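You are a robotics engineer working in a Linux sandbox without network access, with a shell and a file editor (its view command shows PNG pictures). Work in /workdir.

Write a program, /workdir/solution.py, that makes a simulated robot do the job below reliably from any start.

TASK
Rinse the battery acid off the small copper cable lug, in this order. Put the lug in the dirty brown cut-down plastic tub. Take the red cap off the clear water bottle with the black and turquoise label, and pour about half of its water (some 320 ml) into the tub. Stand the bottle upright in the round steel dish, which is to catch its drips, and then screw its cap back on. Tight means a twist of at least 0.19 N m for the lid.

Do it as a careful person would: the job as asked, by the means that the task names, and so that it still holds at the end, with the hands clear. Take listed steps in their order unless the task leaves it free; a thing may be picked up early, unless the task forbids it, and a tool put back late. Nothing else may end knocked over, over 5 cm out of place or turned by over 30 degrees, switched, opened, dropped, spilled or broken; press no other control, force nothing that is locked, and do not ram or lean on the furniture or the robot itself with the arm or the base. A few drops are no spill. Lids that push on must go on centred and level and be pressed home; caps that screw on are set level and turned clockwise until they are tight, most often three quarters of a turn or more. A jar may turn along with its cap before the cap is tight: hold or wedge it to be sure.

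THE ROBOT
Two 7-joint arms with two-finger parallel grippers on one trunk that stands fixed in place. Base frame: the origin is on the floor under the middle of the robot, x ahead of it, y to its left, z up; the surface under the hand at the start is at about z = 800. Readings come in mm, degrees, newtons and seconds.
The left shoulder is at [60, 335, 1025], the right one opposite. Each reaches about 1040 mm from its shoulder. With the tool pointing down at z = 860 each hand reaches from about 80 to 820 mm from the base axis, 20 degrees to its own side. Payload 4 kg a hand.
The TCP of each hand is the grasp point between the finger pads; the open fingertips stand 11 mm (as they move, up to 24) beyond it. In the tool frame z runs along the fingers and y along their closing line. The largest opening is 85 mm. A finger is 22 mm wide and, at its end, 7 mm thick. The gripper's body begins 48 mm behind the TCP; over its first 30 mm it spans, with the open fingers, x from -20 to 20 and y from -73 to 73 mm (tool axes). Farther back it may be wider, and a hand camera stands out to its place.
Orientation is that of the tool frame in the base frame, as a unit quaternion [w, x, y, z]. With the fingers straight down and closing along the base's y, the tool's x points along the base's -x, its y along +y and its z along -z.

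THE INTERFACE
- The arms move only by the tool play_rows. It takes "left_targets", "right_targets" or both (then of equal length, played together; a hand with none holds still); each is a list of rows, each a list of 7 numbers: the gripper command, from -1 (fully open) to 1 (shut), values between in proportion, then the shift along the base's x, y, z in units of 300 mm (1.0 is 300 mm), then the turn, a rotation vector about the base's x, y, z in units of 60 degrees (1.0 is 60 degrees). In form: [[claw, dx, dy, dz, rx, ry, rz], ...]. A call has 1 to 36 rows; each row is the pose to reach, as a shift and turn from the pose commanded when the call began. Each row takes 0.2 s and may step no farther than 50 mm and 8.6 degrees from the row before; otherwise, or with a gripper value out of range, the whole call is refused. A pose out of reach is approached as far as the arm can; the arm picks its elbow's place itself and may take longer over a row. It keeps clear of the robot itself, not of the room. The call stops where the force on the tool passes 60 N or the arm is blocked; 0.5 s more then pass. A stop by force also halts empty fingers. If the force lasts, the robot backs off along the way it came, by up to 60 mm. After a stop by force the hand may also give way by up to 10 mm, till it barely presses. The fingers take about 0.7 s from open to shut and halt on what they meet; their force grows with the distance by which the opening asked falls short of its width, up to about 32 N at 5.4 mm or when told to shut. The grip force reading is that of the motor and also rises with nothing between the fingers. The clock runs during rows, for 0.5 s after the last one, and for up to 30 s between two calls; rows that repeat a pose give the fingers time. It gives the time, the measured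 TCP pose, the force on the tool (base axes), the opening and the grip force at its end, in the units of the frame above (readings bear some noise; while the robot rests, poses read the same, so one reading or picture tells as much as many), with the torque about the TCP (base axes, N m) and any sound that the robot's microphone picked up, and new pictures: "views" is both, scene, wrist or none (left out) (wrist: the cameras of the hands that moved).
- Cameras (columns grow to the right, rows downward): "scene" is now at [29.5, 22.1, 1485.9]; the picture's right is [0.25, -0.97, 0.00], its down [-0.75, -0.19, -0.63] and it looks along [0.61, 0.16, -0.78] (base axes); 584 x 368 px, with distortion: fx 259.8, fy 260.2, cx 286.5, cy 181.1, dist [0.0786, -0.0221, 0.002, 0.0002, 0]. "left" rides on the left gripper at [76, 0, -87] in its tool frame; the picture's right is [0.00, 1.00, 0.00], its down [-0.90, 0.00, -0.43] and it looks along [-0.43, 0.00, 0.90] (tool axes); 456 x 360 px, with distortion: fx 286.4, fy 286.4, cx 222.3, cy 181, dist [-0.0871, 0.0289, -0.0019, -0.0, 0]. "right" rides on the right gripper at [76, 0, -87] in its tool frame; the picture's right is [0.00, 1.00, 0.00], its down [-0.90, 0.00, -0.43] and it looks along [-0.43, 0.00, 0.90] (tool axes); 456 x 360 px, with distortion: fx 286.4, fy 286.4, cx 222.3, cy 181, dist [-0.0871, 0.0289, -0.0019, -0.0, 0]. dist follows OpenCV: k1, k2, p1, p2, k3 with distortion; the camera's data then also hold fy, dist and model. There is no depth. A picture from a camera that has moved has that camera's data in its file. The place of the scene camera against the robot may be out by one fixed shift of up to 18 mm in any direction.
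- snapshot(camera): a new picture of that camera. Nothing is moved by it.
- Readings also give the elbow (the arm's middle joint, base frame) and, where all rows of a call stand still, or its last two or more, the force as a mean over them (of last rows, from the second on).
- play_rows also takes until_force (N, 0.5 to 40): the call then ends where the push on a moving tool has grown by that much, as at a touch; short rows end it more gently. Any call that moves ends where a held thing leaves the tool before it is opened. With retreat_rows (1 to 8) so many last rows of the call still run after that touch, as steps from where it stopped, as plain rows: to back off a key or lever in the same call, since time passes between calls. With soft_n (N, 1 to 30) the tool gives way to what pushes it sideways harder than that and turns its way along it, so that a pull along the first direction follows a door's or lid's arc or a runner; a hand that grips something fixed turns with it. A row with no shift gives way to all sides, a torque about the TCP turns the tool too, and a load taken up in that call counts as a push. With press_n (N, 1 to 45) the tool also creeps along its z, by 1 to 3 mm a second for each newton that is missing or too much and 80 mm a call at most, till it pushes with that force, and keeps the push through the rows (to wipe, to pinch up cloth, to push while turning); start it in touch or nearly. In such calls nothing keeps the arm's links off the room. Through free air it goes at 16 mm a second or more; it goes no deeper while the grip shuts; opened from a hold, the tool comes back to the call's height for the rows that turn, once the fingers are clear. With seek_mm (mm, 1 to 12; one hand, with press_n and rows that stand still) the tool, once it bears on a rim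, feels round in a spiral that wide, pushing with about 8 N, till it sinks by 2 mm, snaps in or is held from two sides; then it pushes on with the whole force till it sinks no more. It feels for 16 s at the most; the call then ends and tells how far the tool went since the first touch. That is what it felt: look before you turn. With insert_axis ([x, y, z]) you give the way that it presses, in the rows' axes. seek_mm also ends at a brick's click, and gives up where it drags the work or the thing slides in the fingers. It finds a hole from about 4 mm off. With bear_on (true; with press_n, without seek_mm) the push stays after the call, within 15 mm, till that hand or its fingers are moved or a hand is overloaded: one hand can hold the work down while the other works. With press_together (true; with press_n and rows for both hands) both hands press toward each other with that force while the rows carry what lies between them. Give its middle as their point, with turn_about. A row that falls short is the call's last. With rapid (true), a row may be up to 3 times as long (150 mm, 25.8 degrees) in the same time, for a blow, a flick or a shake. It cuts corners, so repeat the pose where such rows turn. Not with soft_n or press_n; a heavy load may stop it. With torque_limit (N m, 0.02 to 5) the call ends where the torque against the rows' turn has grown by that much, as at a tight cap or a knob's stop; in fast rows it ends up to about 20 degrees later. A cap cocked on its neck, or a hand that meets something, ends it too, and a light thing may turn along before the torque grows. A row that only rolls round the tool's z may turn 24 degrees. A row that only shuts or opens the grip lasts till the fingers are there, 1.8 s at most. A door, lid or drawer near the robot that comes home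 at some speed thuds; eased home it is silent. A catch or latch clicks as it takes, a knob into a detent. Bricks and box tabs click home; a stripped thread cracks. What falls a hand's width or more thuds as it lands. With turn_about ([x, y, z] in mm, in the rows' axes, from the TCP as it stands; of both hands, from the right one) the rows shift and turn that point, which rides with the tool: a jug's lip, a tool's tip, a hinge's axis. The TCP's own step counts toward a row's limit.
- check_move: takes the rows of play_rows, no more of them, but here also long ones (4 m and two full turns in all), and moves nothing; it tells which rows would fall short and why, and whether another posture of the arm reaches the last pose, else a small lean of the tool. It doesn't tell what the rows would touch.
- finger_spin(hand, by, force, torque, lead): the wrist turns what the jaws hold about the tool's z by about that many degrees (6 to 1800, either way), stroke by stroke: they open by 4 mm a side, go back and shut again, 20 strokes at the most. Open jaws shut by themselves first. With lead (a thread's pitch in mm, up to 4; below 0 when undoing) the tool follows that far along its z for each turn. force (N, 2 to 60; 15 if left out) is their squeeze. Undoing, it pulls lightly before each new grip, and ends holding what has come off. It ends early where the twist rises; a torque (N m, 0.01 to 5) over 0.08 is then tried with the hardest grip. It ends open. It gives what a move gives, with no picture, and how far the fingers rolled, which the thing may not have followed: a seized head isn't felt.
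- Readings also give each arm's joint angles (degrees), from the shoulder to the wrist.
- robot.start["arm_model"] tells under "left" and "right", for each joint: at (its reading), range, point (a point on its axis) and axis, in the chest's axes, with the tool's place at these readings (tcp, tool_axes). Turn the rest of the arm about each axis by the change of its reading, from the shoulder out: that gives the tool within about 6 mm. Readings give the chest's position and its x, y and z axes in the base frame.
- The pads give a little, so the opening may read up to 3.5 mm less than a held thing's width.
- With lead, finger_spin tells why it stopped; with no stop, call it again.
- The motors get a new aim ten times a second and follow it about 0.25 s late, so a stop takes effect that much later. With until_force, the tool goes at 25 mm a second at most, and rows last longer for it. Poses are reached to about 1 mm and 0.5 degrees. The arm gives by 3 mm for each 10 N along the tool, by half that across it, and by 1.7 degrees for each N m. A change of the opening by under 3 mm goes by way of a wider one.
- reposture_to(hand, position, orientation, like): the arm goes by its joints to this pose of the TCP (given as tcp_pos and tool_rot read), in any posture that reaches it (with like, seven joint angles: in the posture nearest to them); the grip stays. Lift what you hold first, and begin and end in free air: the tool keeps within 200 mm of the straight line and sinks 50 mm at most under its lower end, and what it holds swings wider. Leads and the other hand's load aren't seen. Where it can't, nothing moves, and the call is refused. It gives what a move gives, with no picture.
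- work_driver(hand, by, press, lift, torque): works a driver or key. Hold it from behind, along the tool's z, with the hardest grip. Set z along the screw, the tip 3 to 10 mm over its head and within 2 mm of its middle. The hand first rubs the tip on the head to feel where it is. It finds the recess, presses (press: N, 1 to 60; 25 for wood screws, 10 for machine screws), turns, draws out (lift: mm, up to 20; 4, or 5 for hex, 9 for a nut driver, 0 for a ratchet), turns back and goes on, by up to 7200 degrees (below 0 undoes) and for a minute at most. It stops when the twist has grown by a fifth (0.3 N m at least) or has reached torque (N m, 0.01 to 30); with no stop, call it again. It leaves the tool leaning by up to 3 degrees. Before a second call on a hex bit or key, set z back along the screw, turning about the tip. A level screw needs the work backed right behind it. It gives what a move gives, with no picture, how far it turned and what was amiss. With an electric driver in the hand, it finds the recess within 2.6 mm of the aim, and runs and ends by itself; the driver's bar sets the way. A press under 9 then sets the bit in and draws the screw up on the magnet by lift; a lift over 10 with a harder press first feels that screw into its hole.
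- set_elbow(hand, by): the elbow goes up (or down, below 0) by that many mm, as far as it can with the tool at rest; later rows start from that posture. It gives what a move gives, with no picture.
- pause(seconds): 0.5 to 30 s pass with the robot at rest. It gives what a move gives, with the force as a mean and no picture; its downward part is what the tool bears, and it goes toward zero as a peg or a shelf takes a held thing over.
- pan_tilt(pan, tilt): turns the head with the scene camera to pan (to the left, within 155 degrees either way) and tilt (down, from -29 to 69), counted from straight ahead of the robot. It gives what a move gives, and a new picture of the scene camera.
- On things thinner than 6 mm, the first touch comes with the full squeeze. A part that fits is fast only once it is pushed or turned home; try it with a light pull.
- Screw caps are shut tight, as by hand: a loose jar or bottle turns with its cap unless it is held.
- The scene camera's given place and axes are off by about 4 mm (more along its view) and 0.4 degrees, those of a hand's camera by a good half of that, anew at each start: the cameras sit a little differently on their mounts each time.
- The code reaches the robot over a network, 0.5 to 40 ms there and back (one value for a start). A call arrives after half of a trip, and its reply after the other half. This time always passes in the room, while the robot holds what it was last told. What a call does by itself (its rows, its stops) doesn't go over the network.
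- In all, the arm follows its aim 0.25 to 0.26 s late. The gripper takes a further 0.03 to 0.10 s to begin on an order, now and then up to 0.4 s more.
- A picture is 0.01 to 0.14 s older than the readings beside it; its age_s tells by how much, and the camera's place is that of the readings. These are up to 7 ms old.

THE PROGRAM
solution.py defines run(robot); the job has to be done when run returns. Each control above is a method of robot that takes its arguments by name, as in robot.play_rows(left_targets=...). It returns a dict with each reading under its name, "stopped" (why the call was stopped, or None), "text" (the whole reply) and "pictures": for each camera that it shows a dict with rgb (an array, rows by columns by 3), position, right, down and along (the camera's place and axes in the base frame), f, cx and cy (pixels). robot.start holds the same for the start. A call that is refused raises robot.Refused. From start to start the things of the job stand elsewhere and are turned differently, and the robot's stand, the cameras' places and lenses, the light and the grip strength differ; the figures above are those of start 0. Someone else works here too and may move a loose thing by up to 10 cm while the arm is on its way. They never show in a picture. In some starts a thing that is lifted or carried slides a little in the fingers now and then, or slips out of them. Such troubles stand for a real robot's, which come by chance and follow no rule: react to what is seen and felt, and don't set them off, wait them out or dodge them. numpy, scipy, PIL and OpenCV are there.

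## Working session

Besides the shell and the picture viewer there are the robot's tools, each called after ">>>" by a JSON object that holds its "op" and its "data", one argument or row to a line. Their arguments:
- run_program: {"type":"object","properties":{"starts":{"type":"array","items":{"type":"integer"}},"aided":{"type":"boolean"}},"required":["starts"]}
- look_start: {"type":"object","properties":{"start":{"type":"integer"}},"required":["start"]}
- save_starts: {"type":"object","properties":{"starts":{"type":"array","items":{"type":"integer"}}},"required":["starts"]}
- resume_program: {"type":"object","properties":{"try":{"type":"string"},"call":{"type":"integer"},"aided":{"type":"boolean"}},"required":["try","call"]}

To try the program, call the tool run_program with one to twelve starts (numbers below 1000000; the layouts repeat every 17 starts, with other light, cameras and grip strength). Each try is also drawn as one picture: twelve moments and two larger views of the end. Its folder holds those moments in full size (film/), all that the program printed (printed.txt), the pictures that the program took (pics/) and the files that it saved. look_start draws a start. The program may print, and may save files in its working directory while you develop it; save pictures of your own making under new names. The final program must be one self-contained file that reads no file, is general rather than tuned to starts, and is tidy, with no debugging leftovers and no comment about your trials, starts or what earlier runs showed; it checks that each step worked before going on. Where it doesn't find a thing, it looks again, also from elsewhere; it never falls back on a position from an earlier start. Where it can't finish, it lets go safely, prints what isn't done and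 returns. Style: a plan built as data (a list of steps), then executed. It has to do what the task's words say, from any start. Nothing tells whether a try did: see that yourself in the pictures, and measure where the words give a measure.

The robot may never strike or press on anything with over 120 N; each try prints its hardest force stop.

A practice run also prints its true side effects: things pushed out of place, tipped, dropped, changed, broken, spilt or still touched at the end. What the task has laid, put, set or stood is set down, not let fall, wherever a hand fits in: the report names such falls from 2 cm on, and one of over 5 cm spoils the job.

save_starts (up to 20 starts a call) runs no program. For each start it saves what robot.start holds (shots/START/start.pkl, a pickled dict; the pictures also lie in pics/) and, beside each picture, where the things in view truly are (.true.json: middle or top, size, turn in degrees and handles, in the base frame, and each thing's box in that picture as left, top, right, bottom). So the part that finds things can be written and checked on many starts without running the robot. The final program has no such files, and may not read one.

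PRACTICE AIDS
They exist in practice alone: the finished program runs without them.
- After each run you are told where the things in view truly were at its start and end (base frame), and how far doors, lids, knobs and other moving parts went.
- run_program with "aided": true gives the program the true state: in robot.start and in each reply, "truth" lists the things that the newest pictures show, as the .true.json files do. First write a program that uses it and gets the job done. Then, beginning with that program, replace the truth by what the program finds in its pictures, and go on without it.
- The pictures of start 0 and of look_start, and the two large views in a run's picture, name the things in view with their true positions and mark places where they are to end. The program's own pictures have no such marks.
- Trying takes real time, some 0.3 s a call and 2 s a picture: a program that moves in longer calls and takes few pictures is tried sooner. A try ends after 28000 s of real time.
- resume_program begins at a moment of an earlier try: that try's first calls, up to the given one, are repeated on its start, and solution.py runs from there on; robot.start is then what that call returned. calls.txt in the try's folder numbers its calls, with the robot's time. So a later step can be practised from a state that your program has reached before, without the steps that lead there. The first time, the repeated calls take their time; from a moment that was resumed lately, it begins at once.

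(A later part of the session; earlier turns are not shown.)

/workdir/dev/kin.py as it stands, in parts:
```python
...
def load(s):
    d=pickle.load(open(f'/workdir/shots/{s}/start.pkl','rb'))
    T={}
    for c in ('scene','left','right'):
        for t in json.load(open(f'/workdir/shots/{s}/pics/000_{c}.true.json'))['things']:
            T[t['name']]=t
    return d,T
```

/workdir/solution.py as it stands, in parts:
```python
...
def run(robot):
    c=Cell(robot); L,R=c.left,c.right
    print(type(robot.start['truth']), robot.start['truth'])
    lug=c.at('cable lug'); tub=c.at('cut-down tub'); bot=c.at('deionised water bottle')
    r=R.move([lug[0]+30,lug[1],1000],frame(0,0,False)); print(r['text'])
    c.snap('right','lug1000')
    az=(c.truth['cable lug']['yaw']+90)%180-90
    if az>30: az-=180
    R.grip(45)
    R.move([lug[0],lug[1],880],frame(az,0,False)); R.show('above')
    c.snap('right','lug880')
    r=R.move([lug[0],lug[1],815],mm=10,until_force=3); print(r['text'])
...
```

```bash
cd /workdir; ls runs/002_start0 runs/002_start0/*/; cut -c1-260 runs/002_start0/printed.txt | grep -v -E "^(left_|chest|head)" | head -130; cat runs/002_start0/calls.txt | cut -c1-150
```

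```text
runs/002_start0:
calls.txt
film
film.png
pics
printed.txt
snap_000_right_lug1000.pkl
snap_001_right_lug880.pkl
snap_002_right_lugheld.pkl
snap_003_right_overtub.pkl
snap_004_right_intub.pkl
snap_005_scene_intub.pkl
snap_006_right_left_lug.pkl
snap_007_right_pre.pkl
snap_008_scene_pre.pkl
snap_009_right_pre2.pkl
snap_010_right_in.pkl
snap_011_right_held.pkl
snap_012_scene_held.pkl
snap_013_left_cap.pkl
snap_014_left_cap2.pkl
snap_015_left_spun.pkl
snap_016_scene_spun.pkl
solution.py

runs/002_start0/film/:
00_0s.png
01_7s.png
02_20s.png
03_20s.png
04_26s.png
05_38s.png
06_47s.png
07_56s.png
08_62s.png
09_63s.png
10_71s.png
11_71s.png

runs/002_start0/pics/:
000_left.json
000_left.png
000_right.json
000_right.png
000_scene.json
000_scene.png
002_right.json
002_right.png
006_right.json
006_right.png
012_right.json
012_right.png
014_right.json
014_right.png
018_right.json
018_right.png
019_scene.json
019_scene.png
023_right.json
023_right.png
035_right.json
035_right.png
036_scene.json
036_scene.png
038_right.json
038_right.png
041_right.json
041_right.png
043_right.json
043_right.png
044_scene.json
044_scene.png
046_left.json
046_left.png
050_left.json
050_left.png
052_left.json
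052_left.png
053_scene.json
053_scene.png
<class 'list'> [{'name': 'cable lug', 'centre': [548.0, -312.0, 805.0], 'size': [38.0, 16.0, 10.0], 'yaw': -95.0, 'tilt': 0, 'foot_top_z': [800.0, 810.0]}, {'name': 'cut-down tub', 'centre': [557.0, -84.0, 837.0], 'size': [114.0, 111.0, 74.0], 'yaw': 81.0, 'ti
clock: 2.4
right_tcp_pos: [579.1, -312.7, 1001.4]
right_tool_rot: [-0.001, 0.0, 1.0, 0.002]
right_contact_force: [-0.5, 0.6, 0.5]
right_wrist_torque: [-0.06, 0.02, -0.03]
right_opening: 85.3
right_grasp_force: 0.2
right_joint angles: [-2.4, 31.0, -7.0, 73.1, 3.5, 76.2, 175.5]
right_elbow: [279.6, -343.2, 1386.8]
right joints allow a turn about the tool's z of: [360.0, 0.0]
above right t 6.8 p [ 548.8 -311.1  877.9] F [-0.4 -0.1 -0.3] T [-0.04 -0.01 -0.01] w 45.4 g 0.2 q [ 11.5  34.4  14.8  92.4 -10.2  54.7  91.7]
stopped stopped in row 7 (right hand): the force on the tool changed by as much as was asked; the commanded pose now lies on the row's line, as far along as the tool got
clock: 10.1
right_tcp_pos: [548.1, -312.9, 821.8]
right_tool_rot: [-0.001, 0.737, 0.676, -0.001]
right_contact_force: [0.1, -0.1, 1.4]
right_wrist_torque: [-0.02, -0.03, 0.03]
right_opening: 45.4
right_grasp_force: 0.0
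right_joint angles: [10.1, 39.2, 12.9, 95.8, -11.2, 46.3, 92.9]
right_elbow: [324.0, -289.6, 1349.5]
right joints allow a turn about the tool's z of: [310.0, -140.0]
stopped in row 7 (right hand): the force on the tool changed by as much as was asked; the commanded pose now lies on the row's line, as far along as the tool got
at right t 10.8 p [ 547.2 -311.9  825. ] F [-0.8  0.2  0. ] T [0. 0. 0.] w 45.4 g 0.0 q [ 10.2  38.8  12.9  95.9 -11.1  46.7  92.7]
clock: 11.9
right_tcp_pos: [547.6, -311.7, 826.2]
right_tool_rot: [-0.001, 0.737, 0.676, -0.001]
right_contact_force: [0.3, -0.1, 2.8]
right_mean force: [-0.23, 0.01, 2.0]
right_wrist_torque: [0.0, 0.03, 0.03]
right_opening: 9.9
right_grasp_force: 32.4
right_joint angles: [10.3, 38.7, 12.9, 95.8, -11.0, 46.8, 92.6]
right_elbow: [321.8, -288.4, 1353.1]
right joints allow a turn about the tool's z of: [310.0, -140.0]
lifted right t 13.0 p [ 547.7 -310.5  943.4] F [-0.4 -0.8 -0.3] T [-0.04  0.03 -0.01] w 9.9 g 32.0 q [10.9 29.5 13.6 87.1 -7.4 64.4 89.4]
over tub right t 14.8 p [554.  -85.5 926.1] F [-0.2  0.1 -0.9] T [ 0.02  0.   -0.01] w 9.9 g 32.1 q [33.5 38.5 13.3 74.2 -8.8 68.4 65.4]
stopped stopped in row 12 (right hand): the force on the tool changed by as much as was asked; the commanded pose now lies on the row's line, as far along as the tool got
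clock: 19.7
right_tcp_pos: [557.5, -83.2, 830.3]
right_tool_rot: [-0.001, 0.737, 0.676, -0.001]
right_contact_force: [-0.8, -1.0, -0.4]
right_wrist_torque: [0.02, -0.01, 0.01]
right_opening: 9.9
right_grasp_force: 31.3
right_joint angles: [32.3, 45.4, 11.0, 80.2, -9.6, 55.5, 66.0]
right_elbow: [315.6, -175.3, 1320.3]
right joints allow a turn about the tool's z of: [280.0, -150.0]
stopped in row 12 (right hand): the force on the tool changed by as much as was asked; the commanded pose now lies on the row's line, as far along as the tool got
rel right t 26.0 p [557.6 -83.2 832.5] F [ 0.3 -0.4 -0.1] T [ 0.02 -0.06  0.02] w 24.2 g 0.1 q [32.4 45.2 11.  80.2 -9.5 55.6 66. ]
clock: 35.9
right_tcp_pos: [555.6, -182.2, 1095.8]
right_tool_rot: [-0.001, 0.737, 0.676, -0.002]
right_contact_force: [-0.4, 0.8, -0.1]
right_mean force: [0.01, -0.23, -0.74]
right_wrist_torque: [0.03, -0.02, 0.0]
right_opening: 25.2
right_grasp_force: 0.0
right_joint angles: [23.2, 29.0, 12.9, 59.1, -6.2, 92.7, 72.9]
right_elbow: [251.2, -251.8, 1393.0]
clock: 38.5
right_tcp_pos: [555.7, -182.3, 1096.0]
right_tool_rot: [-0.001, 0.737, 0.676, -0.002]
right_contact_force: [0.2, -0.4, -0.7]
right_mean force: [-0.17, 0.09, -0.2]
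right_wrist_torque: [0.01, 0.0, 0.01]
right_opening: 25.7
right_grasp_force: 0.1
right_joint angles: [23.1, 29.0, 12.9, 59.0, -6.1, 92.8, 72.9]
right_elbow: [251.2, -251.8, 1393.0]
clock: 47.0
right_tcp_pos: [555.8, -181.9, 1096.2]
right_tool_rot: [-0.001, 0.737, 0.676, -0.002]
right_contact_force: [0.4, 0.6, -0.4]
right_mean force: [-0.05, -0.05, -0.42]
right_wrist_torque: [-0.03, 0.0, -0.02]
right_opening: 26.1
right_grasp_force: 0.2
right_joint angles: [23.1, 29.1, 12.7, 58.9, -6.0, 92.9, 72.7]
right_elbow: [251.2, -251.8, 1393.0]
clock: 54.2
right_tcp_pos: [376.7, 252.3, 1045.3]
right_tool_rot: [-0.315, 0.681, 0.437, 0.495]
right_contact_force: [-0.6, 0.0, -0.5]
right_wrist_torque: [-0.01, -0.01, -0.07]
right_opening: 26.3
right_grasp_force: 0.1
right_joint angles: [30.3, 33.3, -39.2, 117.4, -9.4, -37.5, 27.2]
right_elbow: [259.5, -223.6, 1378.0]
pre right t 55.9 p [376.9 251.3 943.3] F [ 0.2 -0.4  0.5] T [-0.01  0.05  0.  ] w 26.3 g 0.0 q [ 33.8  48.4 -35.2 121.   -3.  -55.1  27.6]
pre2 right t 57.7 p [403.1 304.2 926.9] F [ 0.4 -0.7 -0.4] T [ 0.02 -0.02 -0.01] w 26.3 g 0.0 q [ 36.7  53.  -33.5 109.7  -2.8 -48.3  28.6]
in right t 61.6 p [431.4 363.5 906.8] F [ 0.5  0.5 -0.3] T [ 0.03  0.02 -0.01] w 26.9 g 0.0 q [ 40.8  58.9 -31.4  96.2  -3.4 -42.1  29.7]
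clock: 62.8
right_tcp_pos: [431.3, 363.5, 906.7]
right_tool_rot: [-0.316, 0.682, 0.434, 0.497]
right_contact_force: [-0.1, 0.2, -0.2]
right_mean force: [-0.1, -0.13, -0.16]
right_wrist_torque: [0.02, 0.02, 0.04]
right_opening: 0.0
right_grasp_force: 24.0
right_joint angles: [40.8, 58.9, -31.4, 96.2, -3.4, -42.0, 29.7]
right_elbow: [335.6, -101.8, 1243.5]
right joints allow a turn about the tool's z of: [330.0, -310.0]
above left t 64.7 p [ 429.   362.1 1109. ] F [ 0.4  0.5 -0.5] T [0.02 0.03 0.  ] w 85.1 g 0.1 q [-44.   12.5 -48.8  85.2   9.2  86.5 175.3]
down left t 68.8 p [ 429.3  364.5 1049.4] F [ 0.1 -0.3 -0.4] T [-0.01 -0.01  0.02] w 55.2 g 0.0 q [-43.6  14.3 -47.8  94.5  10.7  76.  174.1]
clock: 71.4
right_tcp_pos: [431.3, 363.3, 906.8]
right_tool_rot: [-0.315, 0.682, 0.434, 0.497]
right_contact_force: [0.0, -1.1, -0.2]
right_mean force: [-0.44, -0.76, 0.31]
right_wrist_torque: [-0.03, -0.02, -0.01]
right_opening: 0.0
right_grasp_force: 23.8
right_joint angles: [40.8, 58.9, -31.3, 96.2, -3.5, -42.1, 29.7]
right_elbow: [335.6, -101.8, 1243.5]
fingers rolled: 0.0
strokes: 0
stopped: the jaws are shut, and hold nothing
{'cable lug': {'name': 'cable lug', 'centre': [436.0, 368.0, 814.0], 'size': [38.0, 16.0, 10.0], 'yaw': 148.0, 'tilt': 63, 'foot_top_z': [802.0, 826.0]}, 'cut-down tub': {'name': 'cut-down tub', 'centre': [431.0, 365.0, 864.0], 'size': [114.0, 111.0, 74.0], 'y
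1 2.4 s play_rows
2 2.4 s snapshot
3 3.5 s play_rows
4 6.8 s play_rows
5 6.8 s snapshot
6 10.1 s play_rows
7 10.8 s play_rows
8 11.9 s play_rows
9 13.0 s play_rows
10 13.0 s snapshot
11 14.8 s play_rows
12 14.8 s snapshot
13 19.7 s play_rows
14 20.4 s play_rows
15 20.4 s snapshot
16 20.5 s snapshot
17 26.0 s play_rows
18 27.3 s play_rows
19 27.3 s snapshot
20 32.9 s play_rows
21 34.9 s play_rows
22 35.9 s pause
23 38.5 s pause
24 47.0 s pause
25 54.2 s reposture_to
26 55.9 s play_rows
27 55.9 s snapshot
28 55.9 s snapshot
29 57.7 s play_rows
30 57.7 s snapshot
31 61.6 s play_rows
32 61.6 s snapshot
33 62.8 s play_rows
34 62.8 s snapshot
35 62.8 s snapshot
36 64.7 s play_rows
37 64.7 s snapshot
38 65.8 s play_rows
39 68.8 s play_rows
40 68.8 s snapshot
41 71.4 s finger_spin
42 71.5 s snapshot
43 71.5 s snapshot
```

View /workdir/runs/002_start0/film.png

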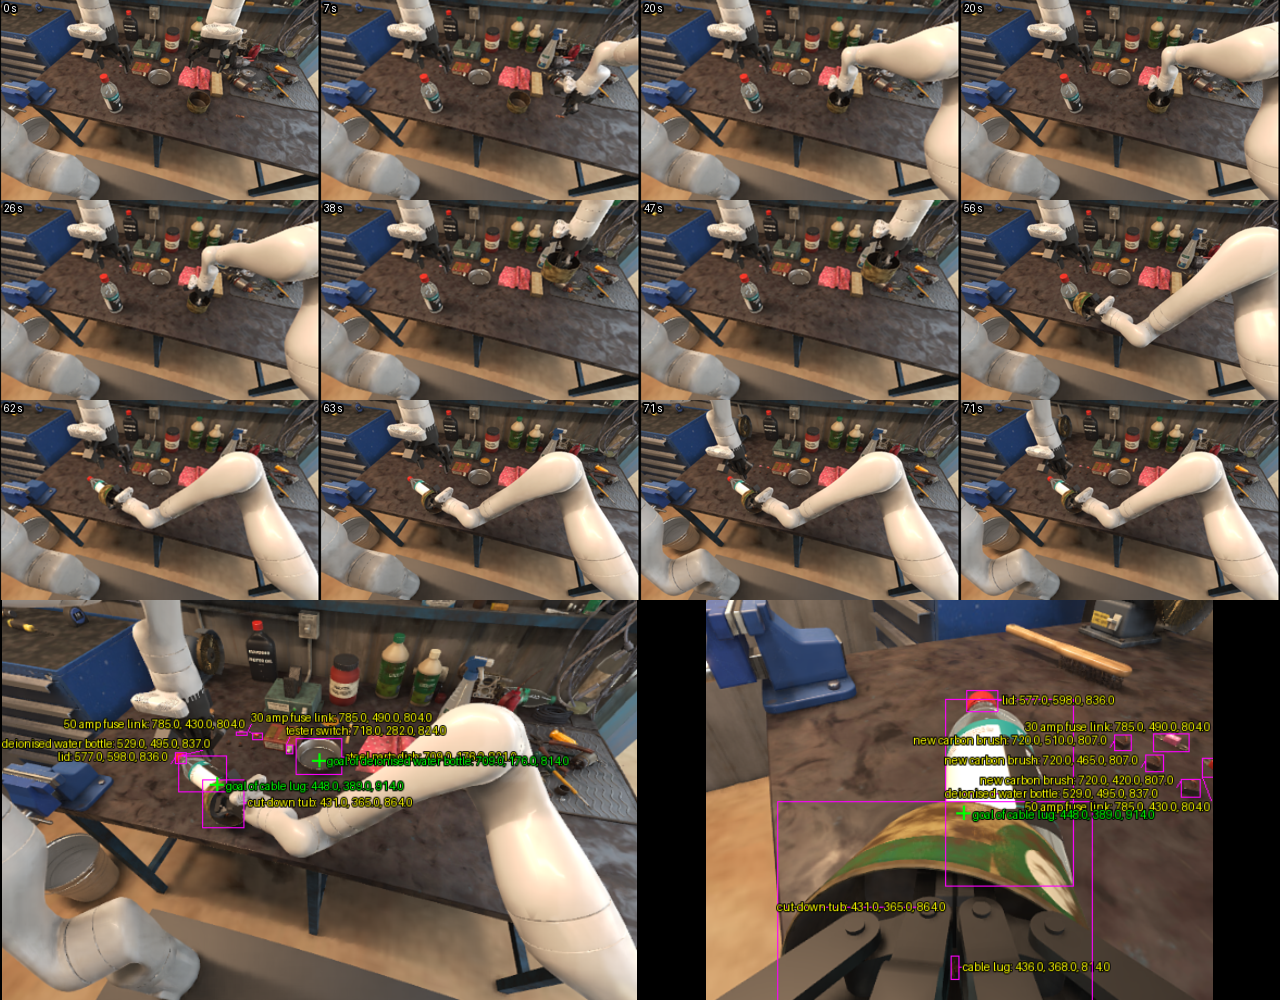

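```bash
cd /workdir; cat > dev/sheet.py <<'E'
import sys,glob,pickle,cv2,numpy as np,os
# usage: sheet.py out cols scale files...
out,cols,sc=sys.argv[1],int(sys.argv[2]),float(sys.argv[3]); ims=[]
for f in sys.argv[4:]:
    im=pickle.load(open(f,'rb'))['pic']['rgb'][:,:,::-1].copy() if f.endswith('.pkl') else cv2.imread(f)
    im=cv2.resize(im,None,fx=sc,fy=sc,interpolation=cv2.INTER_CUBIC if sc>1 else cv2.INTER_AREA)
    cv2.putText(im,os.path.basename(f)[:-4].replace('snap_',''),(4,14),0,0.5,(0,255,255),1); ims.append(im)
H=max(i.shape[0] for i in ims); W=max(i.shape[1] for i in ims)
ims=[cv2.copyMakeBorder(i,0,H-i.shape[0],0,W-i.shape[1],0) for i in ims]
while len(ims)%cols: ims.append(np.zeros_like(ims[0]))
cv2.imwrite(out,np.vstack([np.hstack(ims[i:i+cols]) for i in range(0,len(ims),cols)]))
E
python3 dev/sheet.py view/a.png 3 1 runs/002_start0/snap_00[0-4]*.pkl runs/002_start0/snap_006*.pkl
```

```text
(no output)
```

View /workdir/view/a.png

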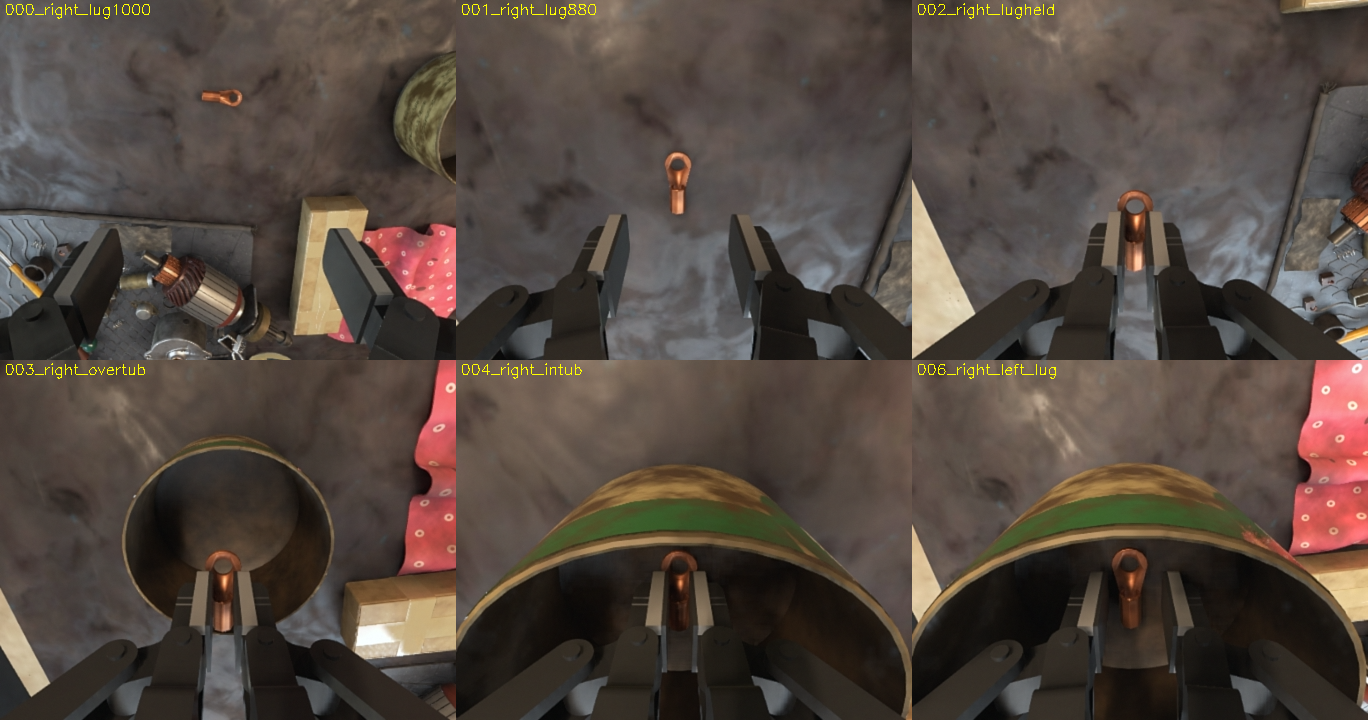

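```bash
cd /workdir
cat > dev/base0.py <<'E'
import numpy as np, pickle, cv2, time
from scipy.spatial.transform import Rotation as Rot
np.set_printoptions(precision=2,suppress=True,linewidth=200)
def rot(axis, deg):
    a=np.asarray(axis,float); return Rot.from_rotvec(a/np.linalg.norm(a)*np.radians(deg)).as_matrix()
def frame(az, tilt, flip=True):
    R=rot([0,0,1],az)@rot([0,1,0],-tilt)@np.diag([-1.,1,-1])
    return R@np.diag([-1.,-1,1]) if flip else R
def quat(R):
    x,y,z,w=Rot.from_matrix(R).as_quat(); return [w,x,y,z]
def rv(R): return np.degrees(Rot.from_matrix(R).as_rotvec())
def heading(az): return np.array([np.cos(np.radians(az)),np.sin(np.radians(az)),0])
UP=np.array([0,0,1.])
class Cell:
    def __init__(s,robot):
        s.robot=robot; s.last=dict(robot.start); s.truth={}; s.n=0; s.note(robot.start)
        s.left=Hand(s,'left'); s.right=Hand(s,'right')
    def note(s,r):
        s.last.update(r)
        for th in r.get('truth') or []: s.truth[th['name']]=th
        for l in r.get('text','').split('\n'):
            if l and not l.startswith(('left','right','clock','chest','head','stopped in')): print('   >',l)
        return r
    def call(s,name,**k):
        return s.note(getattr(s.robot,name)(**k))
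    def snap(s,cam,tag=''):
        r=s.call('snapshot',camera=cam); p=r['pictures'][cam]
        pickle.dump(dict(pic=p,truth=dict(s.truth),state={k:v for k,v in s.last.items() if k not in('pictures','truth')}),open(f'snap_{s.n:03d}_{cam}_{tag}.pkl','wb')); s.n+=1
        return p
    def at(s,name):
        t=s.truth[name]; return np.array(t.get('centre',t.get('top')),float)
    def tell(s,*names):
        for n in names:
            t=s.truth.get(n,{}); print('   truth',n,{k:v for k,v in t.items() if k not in('name','size','box')})
class Hand:
    def __init__(s,cell,side):
        s.cell=cell; s.side=side; s.claw=-1. if s.get('grasp_force')<10 else 1.; s.cp,s.cR=s.pos,s.R
    def get(s,k): return np.array(s.cell.last[f'{s.side}_{k}'],float)
    @property
    def pos(s): return s.get('tcp_pos')
    @property
    def R(s):
        w,x,y,z=s.get('tool_rot'); return Rot.from_quat([x,y,z,w]).as_matrix()
    def sync(s): s.cp,s.cR=s.pos,s.R
    def play(s,poses,**k):
        for i in range(0,len(poses),36):
            part=poses[i:i+36]
            rows=[[s.claw,*((p-s.cp)/300),*(rv(R@s.cR.T)/60)] for p,R in part]
            r=s.cell.call('play_rows',**{s.side+'_targets':[[float(v) for v in row] for row in rows]},**k)
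            if r['stopped']: print('stopped',r['stopped'][:110]); s.sync(); break
            s.cp,s.cR=part[-1]
        if 'press_n' in k: s.sync()
        return r
    def move(s,p=None,R=None,mm=45,deg=8,ease=True,**k):
        p0,R0=s.cp,s.cR
        p=p0 if p is None else np.array(p,float); R=R0 if R is None else R
        v=Rot.from_matrix(R@R0.T).as_rotvec()
        n=max(np.linalg.norm(p-p0)/mm,np.degrees(np.linalg.norm(v))/deg)
        n=int(max(1,np.ceil(n*(1.5 if ease else 1))))
        ts=np.arange(1,n+1)/n
        if ease: ts=ts*ts*(3-2*ts)
        return s.play([(p0+(p-p0)*t,Rot.from_rotvec(v*t).as_matrix()@R0) for t in ts],**k)
    def grip(s,w,n=1):
        s.claw=float(np.clip(1-2*w/85,-1,1))
        return s.play([(s.cp,s.cR)]*n)
    def repost(s,p,R,like=None):
        k={} if like is None else dict(like=[float(x) for x in like])
        r=s.cell.call('reposture_to',hand=s.side,position=[float(x) for x in p],orientation=[float(x) for x in quat(R)],**k)
        s.cp,s.cR=np.array(p,float),R
        return r
    def show(s,tag):
        print(tag,s.side[0],'t',s.cell.last['clock'],'p',s.pos,'err',s.pos-s.cp,rv(s.R@s.cR.T).round(1),'F',s.get('contact_force'),'T',s.get('wrist_torque'),'w',s.get('opening'),'g',s.get('grasp_force'),'q',s.get('joint angles').round())
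    def weigh(s,tag,sec=3):
        r=s.cell.call('pause',seconds=sec); print(tag,'mean',r.get('right_mean force'),r.get('left_mean force'),'T',r.get('right_wrist_torque'),r.get('left_wrist_torque')); return np.array(r[s.side+'_mean force'])
E
cat > dev/e2.py <<'E'
def run(robot):
    c=Cell(robot); L,R=c.left,c.right
    tub=c.at('cut-down tub'); bot=c.at('deionised water bottle')
    F=frame(65,72)
    pre=np.r_[bot[:2],905]-F[:,2]*130
    L.move([bot[0],bot[1]+30,1170]); L.show('up')
    r=R.repost(pre+UP*100,F,[30,55,-35,100,10,-40,30]); R.show('rep')
    R.move(pre,F); R.show('pre')
    R.weigh('empty')
    c.snap('right','pre'); c.snap('scene','pre')
    R.move(pre+F[:,2]*60,F,mm=20); R.show('pre2')
    c.snap('right','pre2')
    R.move(pre+F[:,2]*135,F,mm=15,until_force=5); R.show('in')
    c.snap('right','in')
    R.grip(0); R.show('grip')
    c.snap('right','held'); c.tell('lid','deionised water bottle')
    L.move([bot[0],bot[1],1110]); L.show('above')
    c.snap('left','cap')
    L.grip(55)
    L.move([bot[0],bot[1],1048],mm=15,until_force=5); L.show('down')
    c.snap('left','cap2')
    r=c.call('finger_spin',hand='left',by=-900,force=30,torque=1.0,lead=-3); L.show('spun'); R.show('spun')
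    c.snap('left','spun'); c.snap('scene','spun')
    c.tell('lid','deionised water bottle')
E
cat dev/base0.py dev/e2.py > solution.py
```

```text
(no output)
```

>>> {"op": "run_program", "data": {
  "starts": [0],
  "aided": true
}}

```text
start 0: the program ran to its end; ended at 40 s after 20 calls; force stops 0; side effects: battery water is still touched; battery water/cap is still touched; picture: runs/003_start0/film.png
truly, at the start (base frame, mm): cable lug middle [548.0, -312.0, 805.0], turned -95.0 degrees; cut-down tub middle [557.0, -84.0, 837.0], turned 81.0 degrees; deionised water bottle middle [430.0, 364.0, 921.0], turned -12.0 degrees; dish top [709.0, 176.0, 814.0], turned -118.0 degrees; lid middle [430.0, 364.0, 1035.0], turned -12.0 degrees
truly, at the end (base frame, mm): cable lug middle [548.0, -312.0, 805.0], turned -95.0 degrees; cut-down tub middle [557.0, -84.0, 837.0], turned 81.0 degrees; deionised water bottle middle [431.0, 365.0, 921.0], turned -12.0 degrees; dish top [709.0, 176.0, 814.0], turned -118.0 degrees; lid middle [432.0, 365.0, 1043.0], turned -62.0 degrees; tester switch middle [718.0, 282.0, 824.0], turned to -17.9 degrees (shut -18.0, open 18.0); new carbon brush middle [720.0, 420.0, 807.0], turned -50.0 degrees; new carbon brush middle [720.0, 465.0, 807.0], turned -70.0 degrees; new carbon brush middle [720.0, 510.0, 807.0], turned -90.0 degrees; steel parts dish middle [709.0, 176.0, 821.0], turned -118.0 degrees; 50 amp fuse link middle [785.0, 430.0, 804.0], turned -108.0 degrees; 30 amp fuse link middle [785.0, 490.0, 804.0], turned -78.0 degrees
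truly, parts that move: tester switch turns from -18 (shut) to 18 (open) degrees: -17.9 at the start, -17.9 to -17.9 on the way, -17.9 at the end
up l t 2.5 p [ 430.3  394.3 1171.8] err [0.3 0.3 1.8] [-0.2  0.   0. ] F [-0.2 -0.3  0.2] T [ 0.02 -0.03 -0.01] w 85.1 g 0.2 q [-53.  16. -61.  72.  14.  99. 175.]
rep r t 10.2 p [ 377.4  252.  1044.8] err [-0.35  0.05 -0.37] [-0.  -0.3 -0.1] F [0.2 0.7 0.1] T [-0.02  0.    0.02] w 85.3 g 0.1 q [ 31.  33. -39. 118. -10. -38.  27.]
pre r t 11.7 p [376.2 251.4 944.7] err [-1.55 -0.55 -0.47] [-0.   0.1 -0.1] F [ 0.1 -0.3  0.2] T [-0.04 -0.02  0.  ] w 85.3 g 0.0 q [ 34.  48. -35. 121.  -3. -54.  28.]
empty mean [0.02, 0.06, 0.0] [0.07, 0.09, -0.03] T [0.02, -0.02, -0.01] [-0.01, 0.02, 0.02]
   > taken
   > taken
pre2 r t 16.8 p [403.2 304.  925.8] err [ 1.34  0.34 -0.83] [-0.1  0.1  0. ] F [-0.3  0.2  0. ] T [ 0.03  0.04 -0.01] w 85.3 g 0.1 q [ 37.  53. -33. 110.  -3. -49.  28.]
   > taken
in r t 20.4 p [432.9 367.6 904. ] err [ 0.89 -0.71  0.55] [-0.   0.1 -0.1] F [ 0.8 -0.7 -0.1] T [ 0.01  0.01 -0.01] w 85.3 g 0.1 q [ 41.  59. -31.  95.  -3. -41.  30.]
   > taken
grip r t 21.9 p [432.7 367.7 904.8] err [ 0.69 -0.61  1.35] [-0.1  0.3  0.2] F [-3.1 -1.4  0.7] T [-0.03  0.03 -0.02] w 69.2 g 31.4 q [ 41.  59. -31.  95.  -3. -41.  29.]
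   > taken
   truth lid {'centre': [431.0, 365.0, 1036.0], 'yaw': -12.0, 'tilt': 0, 'foot_top_z': [1024.0, 1047.0]}
   truth deionised water bottle {'centre': [431.0, 365.0, 922.0], 'yaw': -12.0, 'tilt': 0, 'foot_top_z': [800.0, 1043.0]}
above l t 23.2 p [ 429.3  363.2 1110.7] err [-0.7 -0.8  0.7] [0. 0. 0.] F [1.  0.5 0.2] T [-0.02  0.01  0.02] w 85.1 g 0.1 q [-52.  16. -61.  85.  14.  88. 171.]
   > taken
down l t 27.5 p [ 429.9  362.8 1045.7] err [-0.1 -1.2 -2.3] [0. 0. 0.] F [ 1.2  0.6 -0.4] T [0.01 0.04 0.02] w 54.9 g 0.1 q [-51.  18. -60.  95.  16.  76. 168.]
   > taken
   > fingers rolled: -310.0
   > strokes: 2
   > stopped: it has come off its thread and is still held
spun l t 39.8 p [ 430.8  365.9 1054.9] err [0.8 1.9 6.9] [  0.1  -0.1 -49.9] F [-0.6 -0.7  0.4] T [-0.03  0.    0.02] w 34.4 g 31.3 q [ -11.    9.   -6.   95.    1.   76. -126.]
spun r t 39.8 p [432.9 367.7 904.8] err [ 0.89 -0.61  1.35] [-0.1  0.2  0.1] F [-1.1  1.  -0.2] T [-0.06 -0.04  0.02] w 68.8 g 31.0 q [ 41.  59. -31.  95.  -3. -41.  30.]
   > taken
   > taken
   truth lid {'centre': [432.0, 365.0, 1044.0], 'yaw': -62.0, 'tilt': 0, 'foot_top_z': [1032.0, 1055.0]}
   truth deionised water bottle {'centre': [431.0, 365.0, 921.0], 'yaw': -12.0, 'tilt': 0, 'foot_top_z': [800.0, 1043.0]}
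```

```bash
cd /workdir; d=$(ls -d runs/* | tail -1); echo $d; cat $d/printed.txt | cut -c1-250; python3 dev/sheet.py view/a.png 3 1 $d/snap_*right*.pkl $d/snap_*left*.pkl $d/snap_*scene_spun.pkl
```

```text
runs/003_start0
up l t 2.5 p [ 430.3  394.3 1171.8] err [0.3 0.3 1.8] [-0.2  0.   0. ] F [-0.2 -0.3  0.2] T [ 0.02 -0.03 -0.01] w 85.1 g 0.2 q [-53.  16. -61.  72.  14.  99. 175.]
rep r t 10.2 p [ 377.4  252.  1044.8] err [-0.35  0.05 -0.37] [-0.  -0.3 -0.1] F [0.2 0.7 0.1] T [-0.02  0.    0.02] w 85.3 g 0.1 q [ 31.  33. -39. 118. -10. -38.  27.]
pre r t 11.7 p [376.2 251.4 944.7] err [-1.55 -0.55 -0.47] [-0.   0.1 -0.1] F [ 0.1 -0.3  0.2] T [-0.04 -0.02  0.  ] w 85.3 g 0.0 q [ 34.  48. -35. 121.  -3. -54.  28.]
empty mean [0.02, 0.06, 0.0] [0.07, 0.09, -0.03] T [0.02, -0.02, -0.01] [-0.01, 0.02, 0.02]
   > taken
   > taken
pre2 r t 16.8 p [403.2 304.  925.8] err [ 1.34  0.34 -0.83] [-0.1  0.1  0. ] F [-0.3  0.2  0. ] T [ 0.03  0.04 -0.01] w 85.3 g 0.1 q [ 37.  53. -33. 110.  -3. -49.  28.]
   > taken
in r t 20.4 p [432.9 367.6 904. ] err [ 0.89 -0.71  0.55] [-0.   0.1 -0.1] F [ 0.8 -0.7 -0.1] T [ 0.01  0.01 -0.01] w 85.3 g 0.1 q [ 41.  59. -31.  95.  -3. -41.  30.]
   > taken
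grip r t 21.9 p [432.7 367.7 904.8] err [ 0.69 -0.61  1.35] [-0.1  0.3  0.2] F [-3.1 -1.4  0.7] T [-0.03  0.03 -0.02] w 69.2 g 31.4 q [ 41.  59. -31.  95.  -3. -41.  29.]
   > taken
   truth lid {'centre': [431.0, 365.0, 1036.0], 'yaw': -12.0, 'tilt': 0, 'foot_top_z': [1024.0, 1047.0]}
   truth deionised water bottle {'centre': [431.0, 365.0, 922.0], 'yaw': -12.0, 'tilt': 0, 'foot_top_z': [800.0, 1043.0]}
above l t 23.2 p [ 429.3  363.2 1110.7] err [-0.7 -0.8  0.7] [0. 0. 0.] F [1.  0.5 0.2] T [-0.02  0.01  0.02] w 85.1 g 0.1 q [-52.  16. -61.  85.  14.  88. 171.]
   > taken
down l t 27.5 p [ 429.9  362.8 1045.7] err [-0.1 -1.2 -2.3] [0. 0. 0.] F [ 1.2  0.6 -0.4] T [0.01 0.04 0.02] w 54.9 g 0.1 q [-51.  18. -60.  95.  16.  76. 168.]
   > taken
   > fingers rolled: -310.0
   > strokes: 2
   > stopped: it has come off its thread and is still held
spun l t 39.8 p [ 430.8  365.9 1054.9] err [0.8 1.9 6.9] [  0.1  -0.1 -49.9] F [-0.6 -0.7  0.4] T [-0.03  0.    0.02] w 34.4 g 31.3 q [ -11.    9.   -6.   95.    1.   76. -126.]
spun r t 39.8 p [432.9 367.7 904.8] err [ 0.89 -0.61  1.35] [-0.1  0.2  0.1] F [-1.1  1.  -0.2] T [-0.06 -0.04  0.02] w 68.8 g 31.0 q [ 41.  59. -31.  95.  -3. -41.  30.]
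   > taken
   > taken
   truth lid {'centre': [432.0, 365.0, 1044.0], 'yaw': -62.0, 'tilt': 0, 'foot_top_z': [1032.0, 1055.0]}
   truth deionised water bottle {'centre': [431.0, 365.0, 921.0], 'yaw': -12.0, 'tilt': 0, 'foot_top_z': [800.0, 1043.0]}
```

View /workdir/view/a.png

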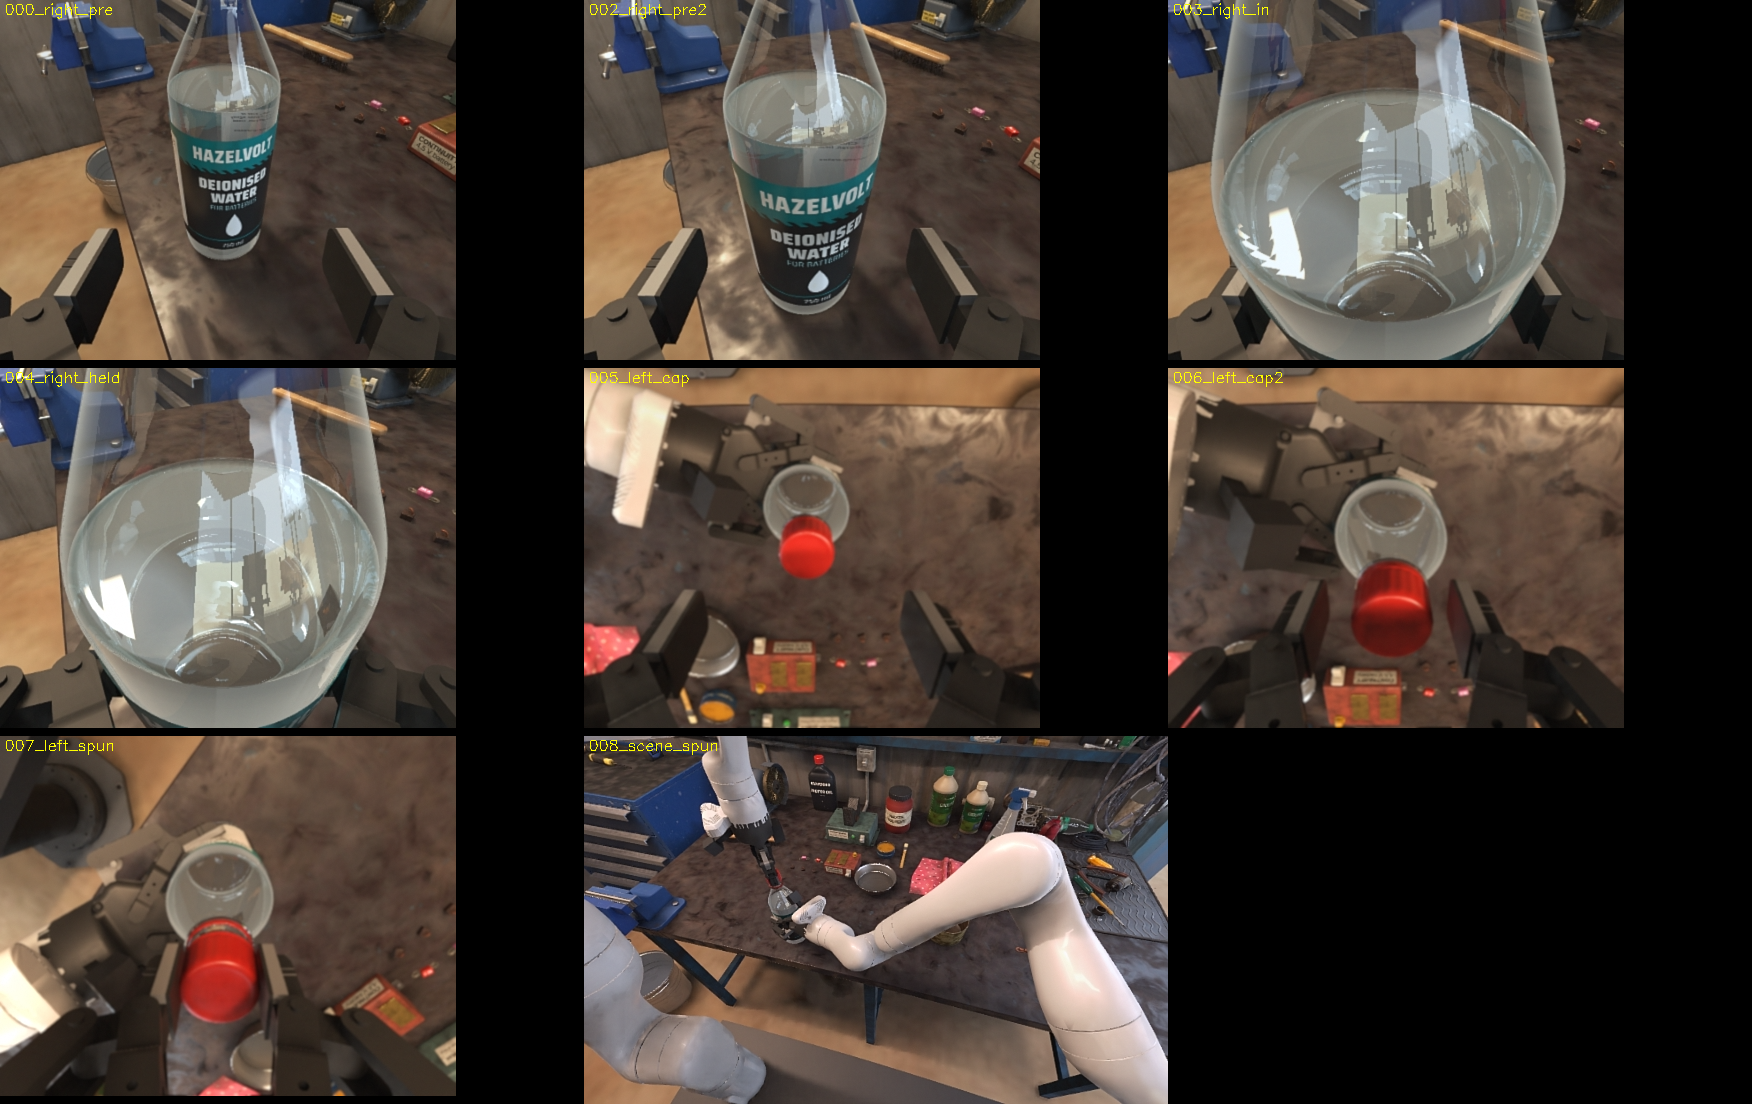

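```bash
cd /workdir; sed -i "s/if l and not l.startswith(('left','right','clock','chest','head','stopped in'))/if l and not l.startswith(('left','right','clock','chest','head','stopped in','taken'))/" dev/base0.py
cat > dev/e3.py <<'E'
def run(robot):
    t0=time.time()
    c=Cell(robot); L,R=c.left,c.right
    tub=c.at('cut-down tub'); bot=c.at('deionised water bottle')
    F=frame(65,72)
    g=np.r_[bot[:2],905]
    pre=g-F[:,2]*130
    az0=np.degrees(np.arctan2(bot[1]-335,bot[0]-60))
    L.repost([bot[0],bot[1],1130],frame(az0-50,30),[0,20,0,80,0,60,0]); L.show('up')
    r=R.repost(pre+UP*60,F,[30,55,-35,100,10,-40,30])
    R.move(pre,F)
    R.move(g,F,mm=25); R.show('in')
    R.grip(0); R.show('grip')
    c.snap('left','cap'); c.tell('lid','deionised water bottle')
    bot=c.at('lid')
    L.grip(50)
    top=np.array([bot[0],bot[1],1050])
    L.move(top,mm=15); L.show('down')
    c.snap('left','cap2')
    off=False
    for k in range(6):
        L.grip(0); L.show('gripped')
        if k==0:
            for a in (3,6,9,14):
                L.move(R=frame(az0-50+a,30),deg=2,ease=False); L.show(f'turn{a}')
        L.move(R=frame(az0+50,30)); L.show('stroke'); R.show('   ')
        p=L.cp
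        r=L.move(p+UP*6,mm=2,ease=False,until_force=4); L.show('pull')
        c.snap('left','pull'); c.tell('lid')
        if not r['stopped']: break
        L.move(top)
        L.grip(48)
        L.move(R=frame(az0-50,30))
    L.move(L.cp+UP*40); L.show('lift')
    c.snap('left','lift'); c.tell('lid')
    L.move(L.cp+np.array([-50,0,0.]),frame(az0,30)); c.snap('left','aside')
    L.move([400,520,1150])
    print('real',time.time()-t0)
    R.weigh('on table',1.5)
    held=F.T@(np.array([bot[0],bot[1],1043])-R.pos)
    R.move(R.cp+UP*60,mm=20); R.show('lifted')
    w0=R.weigh('full',4)
    c.snap('right','lifted'); c.tell('deionised water bottle')
    az=65; d=heading(az-90); ax=heading(az)
    def pose(th,zmin=0):
        Q=rot(ax,th); RR=Q@frame(az,72)
        lip=np.r_[tub[:2],0]-15*d+UP*max(zmin,912,825+243*np.cos(np.radians(th))+23*np.sin(np.radians(th)))
        return lip-Q@(13*d)-RR@held,RR
    p,RR=pose(0,1125); R.move(p-d*60,RR); R.show('carried')
    R.move(*pose(45,1040),deg=4); R.move(*pose(58),deg=3); R.show('58')
    print('real',time.time()-t0)
    for th in range(58,96,2):
        R.move(*pose(th),deg=1,ease=False)
        w=R.weigh(f'th{th}',1.5); ml=(w[2]-w0[2])/9.81*1000
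        print('    ml',round(ml))
        if th in(70,80): c.snap('right',f'th{th}'); c.snap('scene',f'th{th}'); c.tell('deionised water bottle','cut-down tub')
        if ml>300: break
    w=R.weigh(f'th{th}',3)
    R.play([pose(t) for t in np.arange(th-3,44,-3)]); R.move(*pose(0,1125),deg=5)
    w=R.weigh('after',4); print('ml',(w[2]-w0[2])/9.81*1000)
    c.snap('right','after'); c.snap('scene','after'); c.tell('deionised water bottle','cut-down tub')
    print('real',time.time()-t0)
E
cat dev/base0.py dev/e3.py > solution.py
```

```text
(no output)
```

>>> {"op": "run_program", "data": {
  "starts": [0],
  "aided": true
}}

```text
start 0: the program ran to its end; ended at 149 s after 87 calls; force stops 0; side effects: battery water is still touched; battery water/cap is still touched; picture: runs/004_start0/film.png
truly, at the start (base frame, mm): cable lug middle [548.0, -312.0, 805.0], turned -95.0 degrees; cut-down tub middle [557.0, -84.0, 837.0], turned 81.0 degrees; deionised water bottle middle [430.0, 364.0, 921.0], turned -12.0 degrees; dish top [709.0, 176.0, 814.0], turned -118.0 degrees; lid middle [430.0, 364.0, 1035.0], turned -12.0 degrees
truly, at the end (base frame, mm): cable lug middle [548.0, -312.0, 805.0], turned -95.0 degrees; cut-down tub middle [589.0, -98.0, 837.0], turned 80.0 degrees; deionised water bottle middle [530.0, -71.0, 1004.0], turned -10.0 degrees; dish top [709.0, 176.0, 814.0], turned -118.0 degrees; lid middle [401.0, 522.0, 1137.0], turned -121.0 degrees; taped carton middle [755.0, -187.0, 818.0], turned -89.0 degrees; spotted rag middle [804.0, -60.0, 807.0], its own corners [[702.0, 50.0, 801.0], [703.0, -157.0, 801.0], [902.0, -148.0, 801.0], [911.0, 28.0, 801.0]], 74% lying open; steel parts dish middle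 [709.0, 176.0, 821.0], turned -118.0 degrees; shift fork middle [817.0, -289.0, 868.0], turned to -0.0 degrees (shut 0.0, open 22.0); centre plate middle [807.0, -291.0, 839.0], turned to 0.0 degrees (shut 0.0, open 360.0); starter armature middle [791.0, -310.0, 834.0], turned -131.0 degrees; drive pinion middle [827.0, -268.0, 834.0], slid to -0.0 (shut 0.0, open 15.0); tester switch middle [718.0, 282.0, 824.0], turned to -17.9 degrees (shut -18.0, open 18.0); vice jaw middle [363.0, 850.0, 864.0], slid to 0.0 (shut 0.0, open 80.0)
truly, parts that move: tester switch turns from -18 (shut) to 18 (open) degrees: -17.9 at the start, -17.9 to -17.9 on the way, -17.9 at the end; vice jaw slides from 0 (shut) to 80 (open) mm: 0 at the start, 0 to 0 on the way, 0 at the end; shift fork turns from 0 (shut) to 22 (open) degrees: -0 at the start, -0 to -0 on the way, -0 at the end; centre plate turns from 0 (shut) to 360 (open) degrees: 0 at the start, 0 to 0 on the way, 0 at the end; drive pinion slides from 0 (shut) to 15 (open) mm: -0 at the start, -0 to -0 on the way, -0 at the end
 ml -27
th62 mean [-0.1, 0.19, -6.7] [0.16, -0.2, 0.02] T [-0.04, -0.07, 0.03] [0.01, 0.02, 0.02]
    ml -15
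th64 mean [0.07, 0.05, -6.72] [0.03, -0.05, 0.02] T [-0.07, -0.1, 0.01] [0.0, 0.03, 0.01]
    ml -17
th66 mean [0.07, 0.07, -6.63] [0.04, -0.01, 0.1] T [-0.05, -0.14, 0.03] [-0.04, -0.02, -0.03]
    ml -8
th68 mean [0.15, -0.18, -6.84] [-0.12, -0.12, 0.14] T [-0.04, -0.11, 0.01] [0.01, -0.02, -0.01]
    ml -30
th70 mean [0.22, -0.03, -6.57] [-0.04, 0.26, -0.13] T [-0.04, -0.11, 0.04] [-0.01, -0.02, -0.02]
    ml -2
   truth deionised water bottle {'centre': [434.0, -27.0, 900.0], 'yaw': 13.0, 'tilt': 70, 'foot_top_z': [815.0, 985.0]}
   truth cut-down tub {'centre': [557.0, -84.0, 837.0], 'yaw': 81.0, 'tilt': 0, 'foot_top_z': [800.0, 874.0]}
th72 mean [-0.01, -0.08, -6.6] [-0.06, -0.09, -0.07] T [-0.05, -0.09, -0.01] [0.02, 0.01, -0.03]
    ml -5
th74 mean [-0.02, 0.06, -6.44] [0.01, 0.09, -0.14] T [-0.07, -0.06, 0.01] [0.0, 0.01, -0.02]
    ml 11
th76 mean [-0.03, 0.06, -6.74] [0.18, -0.05, -0.12] T [-0.03, -0.08, -0.01] [-0.01, 0.0, 0.01]
    ml -19
th78 mean [-0.17, -0.02, -6.69] [-0.19, 0.06, -0.14] T [-0.07, -0.1, 0.01] [0.01, 0.02, 0.01]
    ml -14
th80 mean [0.01, -0.07, -6.44] [0.02, -0.03, -0.12] T [-0.05, -0.06, -0.01] [0.01, -0.02, -0.02]
    ml 11
   truth deionised water bottle {'centre': [431.0, -25.0, 904.0], 'yaw': 31.0, 'tilt': 80, 'foot_top_z': [837.0, 971.0]}
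   truth cut-down tub {'centre': [557.0, -84.0, 837.0], 'yaw': 81.0, 'tilt': 0, 'foot_top_z': [800.0, 874.0]}
th82 mean [0.17, -0.03, -6.0] [-0.06, -0.03, 0.02] T [-0.04, -0.09, 0.05] [-0.02, 0.0, 0.0]
    ml 56
th84 mean [0.07, -0.04, -5.64] [-0.12, -0.03, -0.15] T [0.0, -0.08, -0.02] [0.05, -0.05, 0.04]
    ml 93
th86 mean [-0.03, 0.07, -4.69] [-0.12, 0.03, -0.16] T [-0.02, -0.03, -0.01] [-0.01, 0.0, -0.01]
    ml 190
th88 mean [0.14, 0.07, -4.13] [0.0, 0.04, -0.22] T [-0.01, -0.04, 0.0] [0.05, -0.01, -0.04]
    ml 247
th90 mean [-0.04, 0.06, -3.39] [0.08, 0.11, -0.03] T [0.01, -0.04, 0.01] [0.03, -0.03, 0.02]
    ml 322
th90 mean [-0.01, 0.06, -3.11] [-0.02, -0.12, -0.08] T [-0.01, -0.04, 0.04] [-0.03, 0.02, -0.01]
after mean [-0.12, -0.02, -2.8] [0.0, 0.04, 0.0] T [-0.04, 0.0, 0.01] [0.02, 0.01, 0.01]
ml 382.262996941896
   truth deionised water bottle {'centre': [530.0, -71.0, 1004.0], 'yaw': -10.0, 'tilt': 0, 'foot_top_z': [882.0, 1126.0]}
   truth cut-down tub {'centre': [589.0, -98.0, 837.0], 'yaw': 80.0, 'tilt': 0, 'foot_top_z': [800.0, 874.0]}
real 776.780091047287
```

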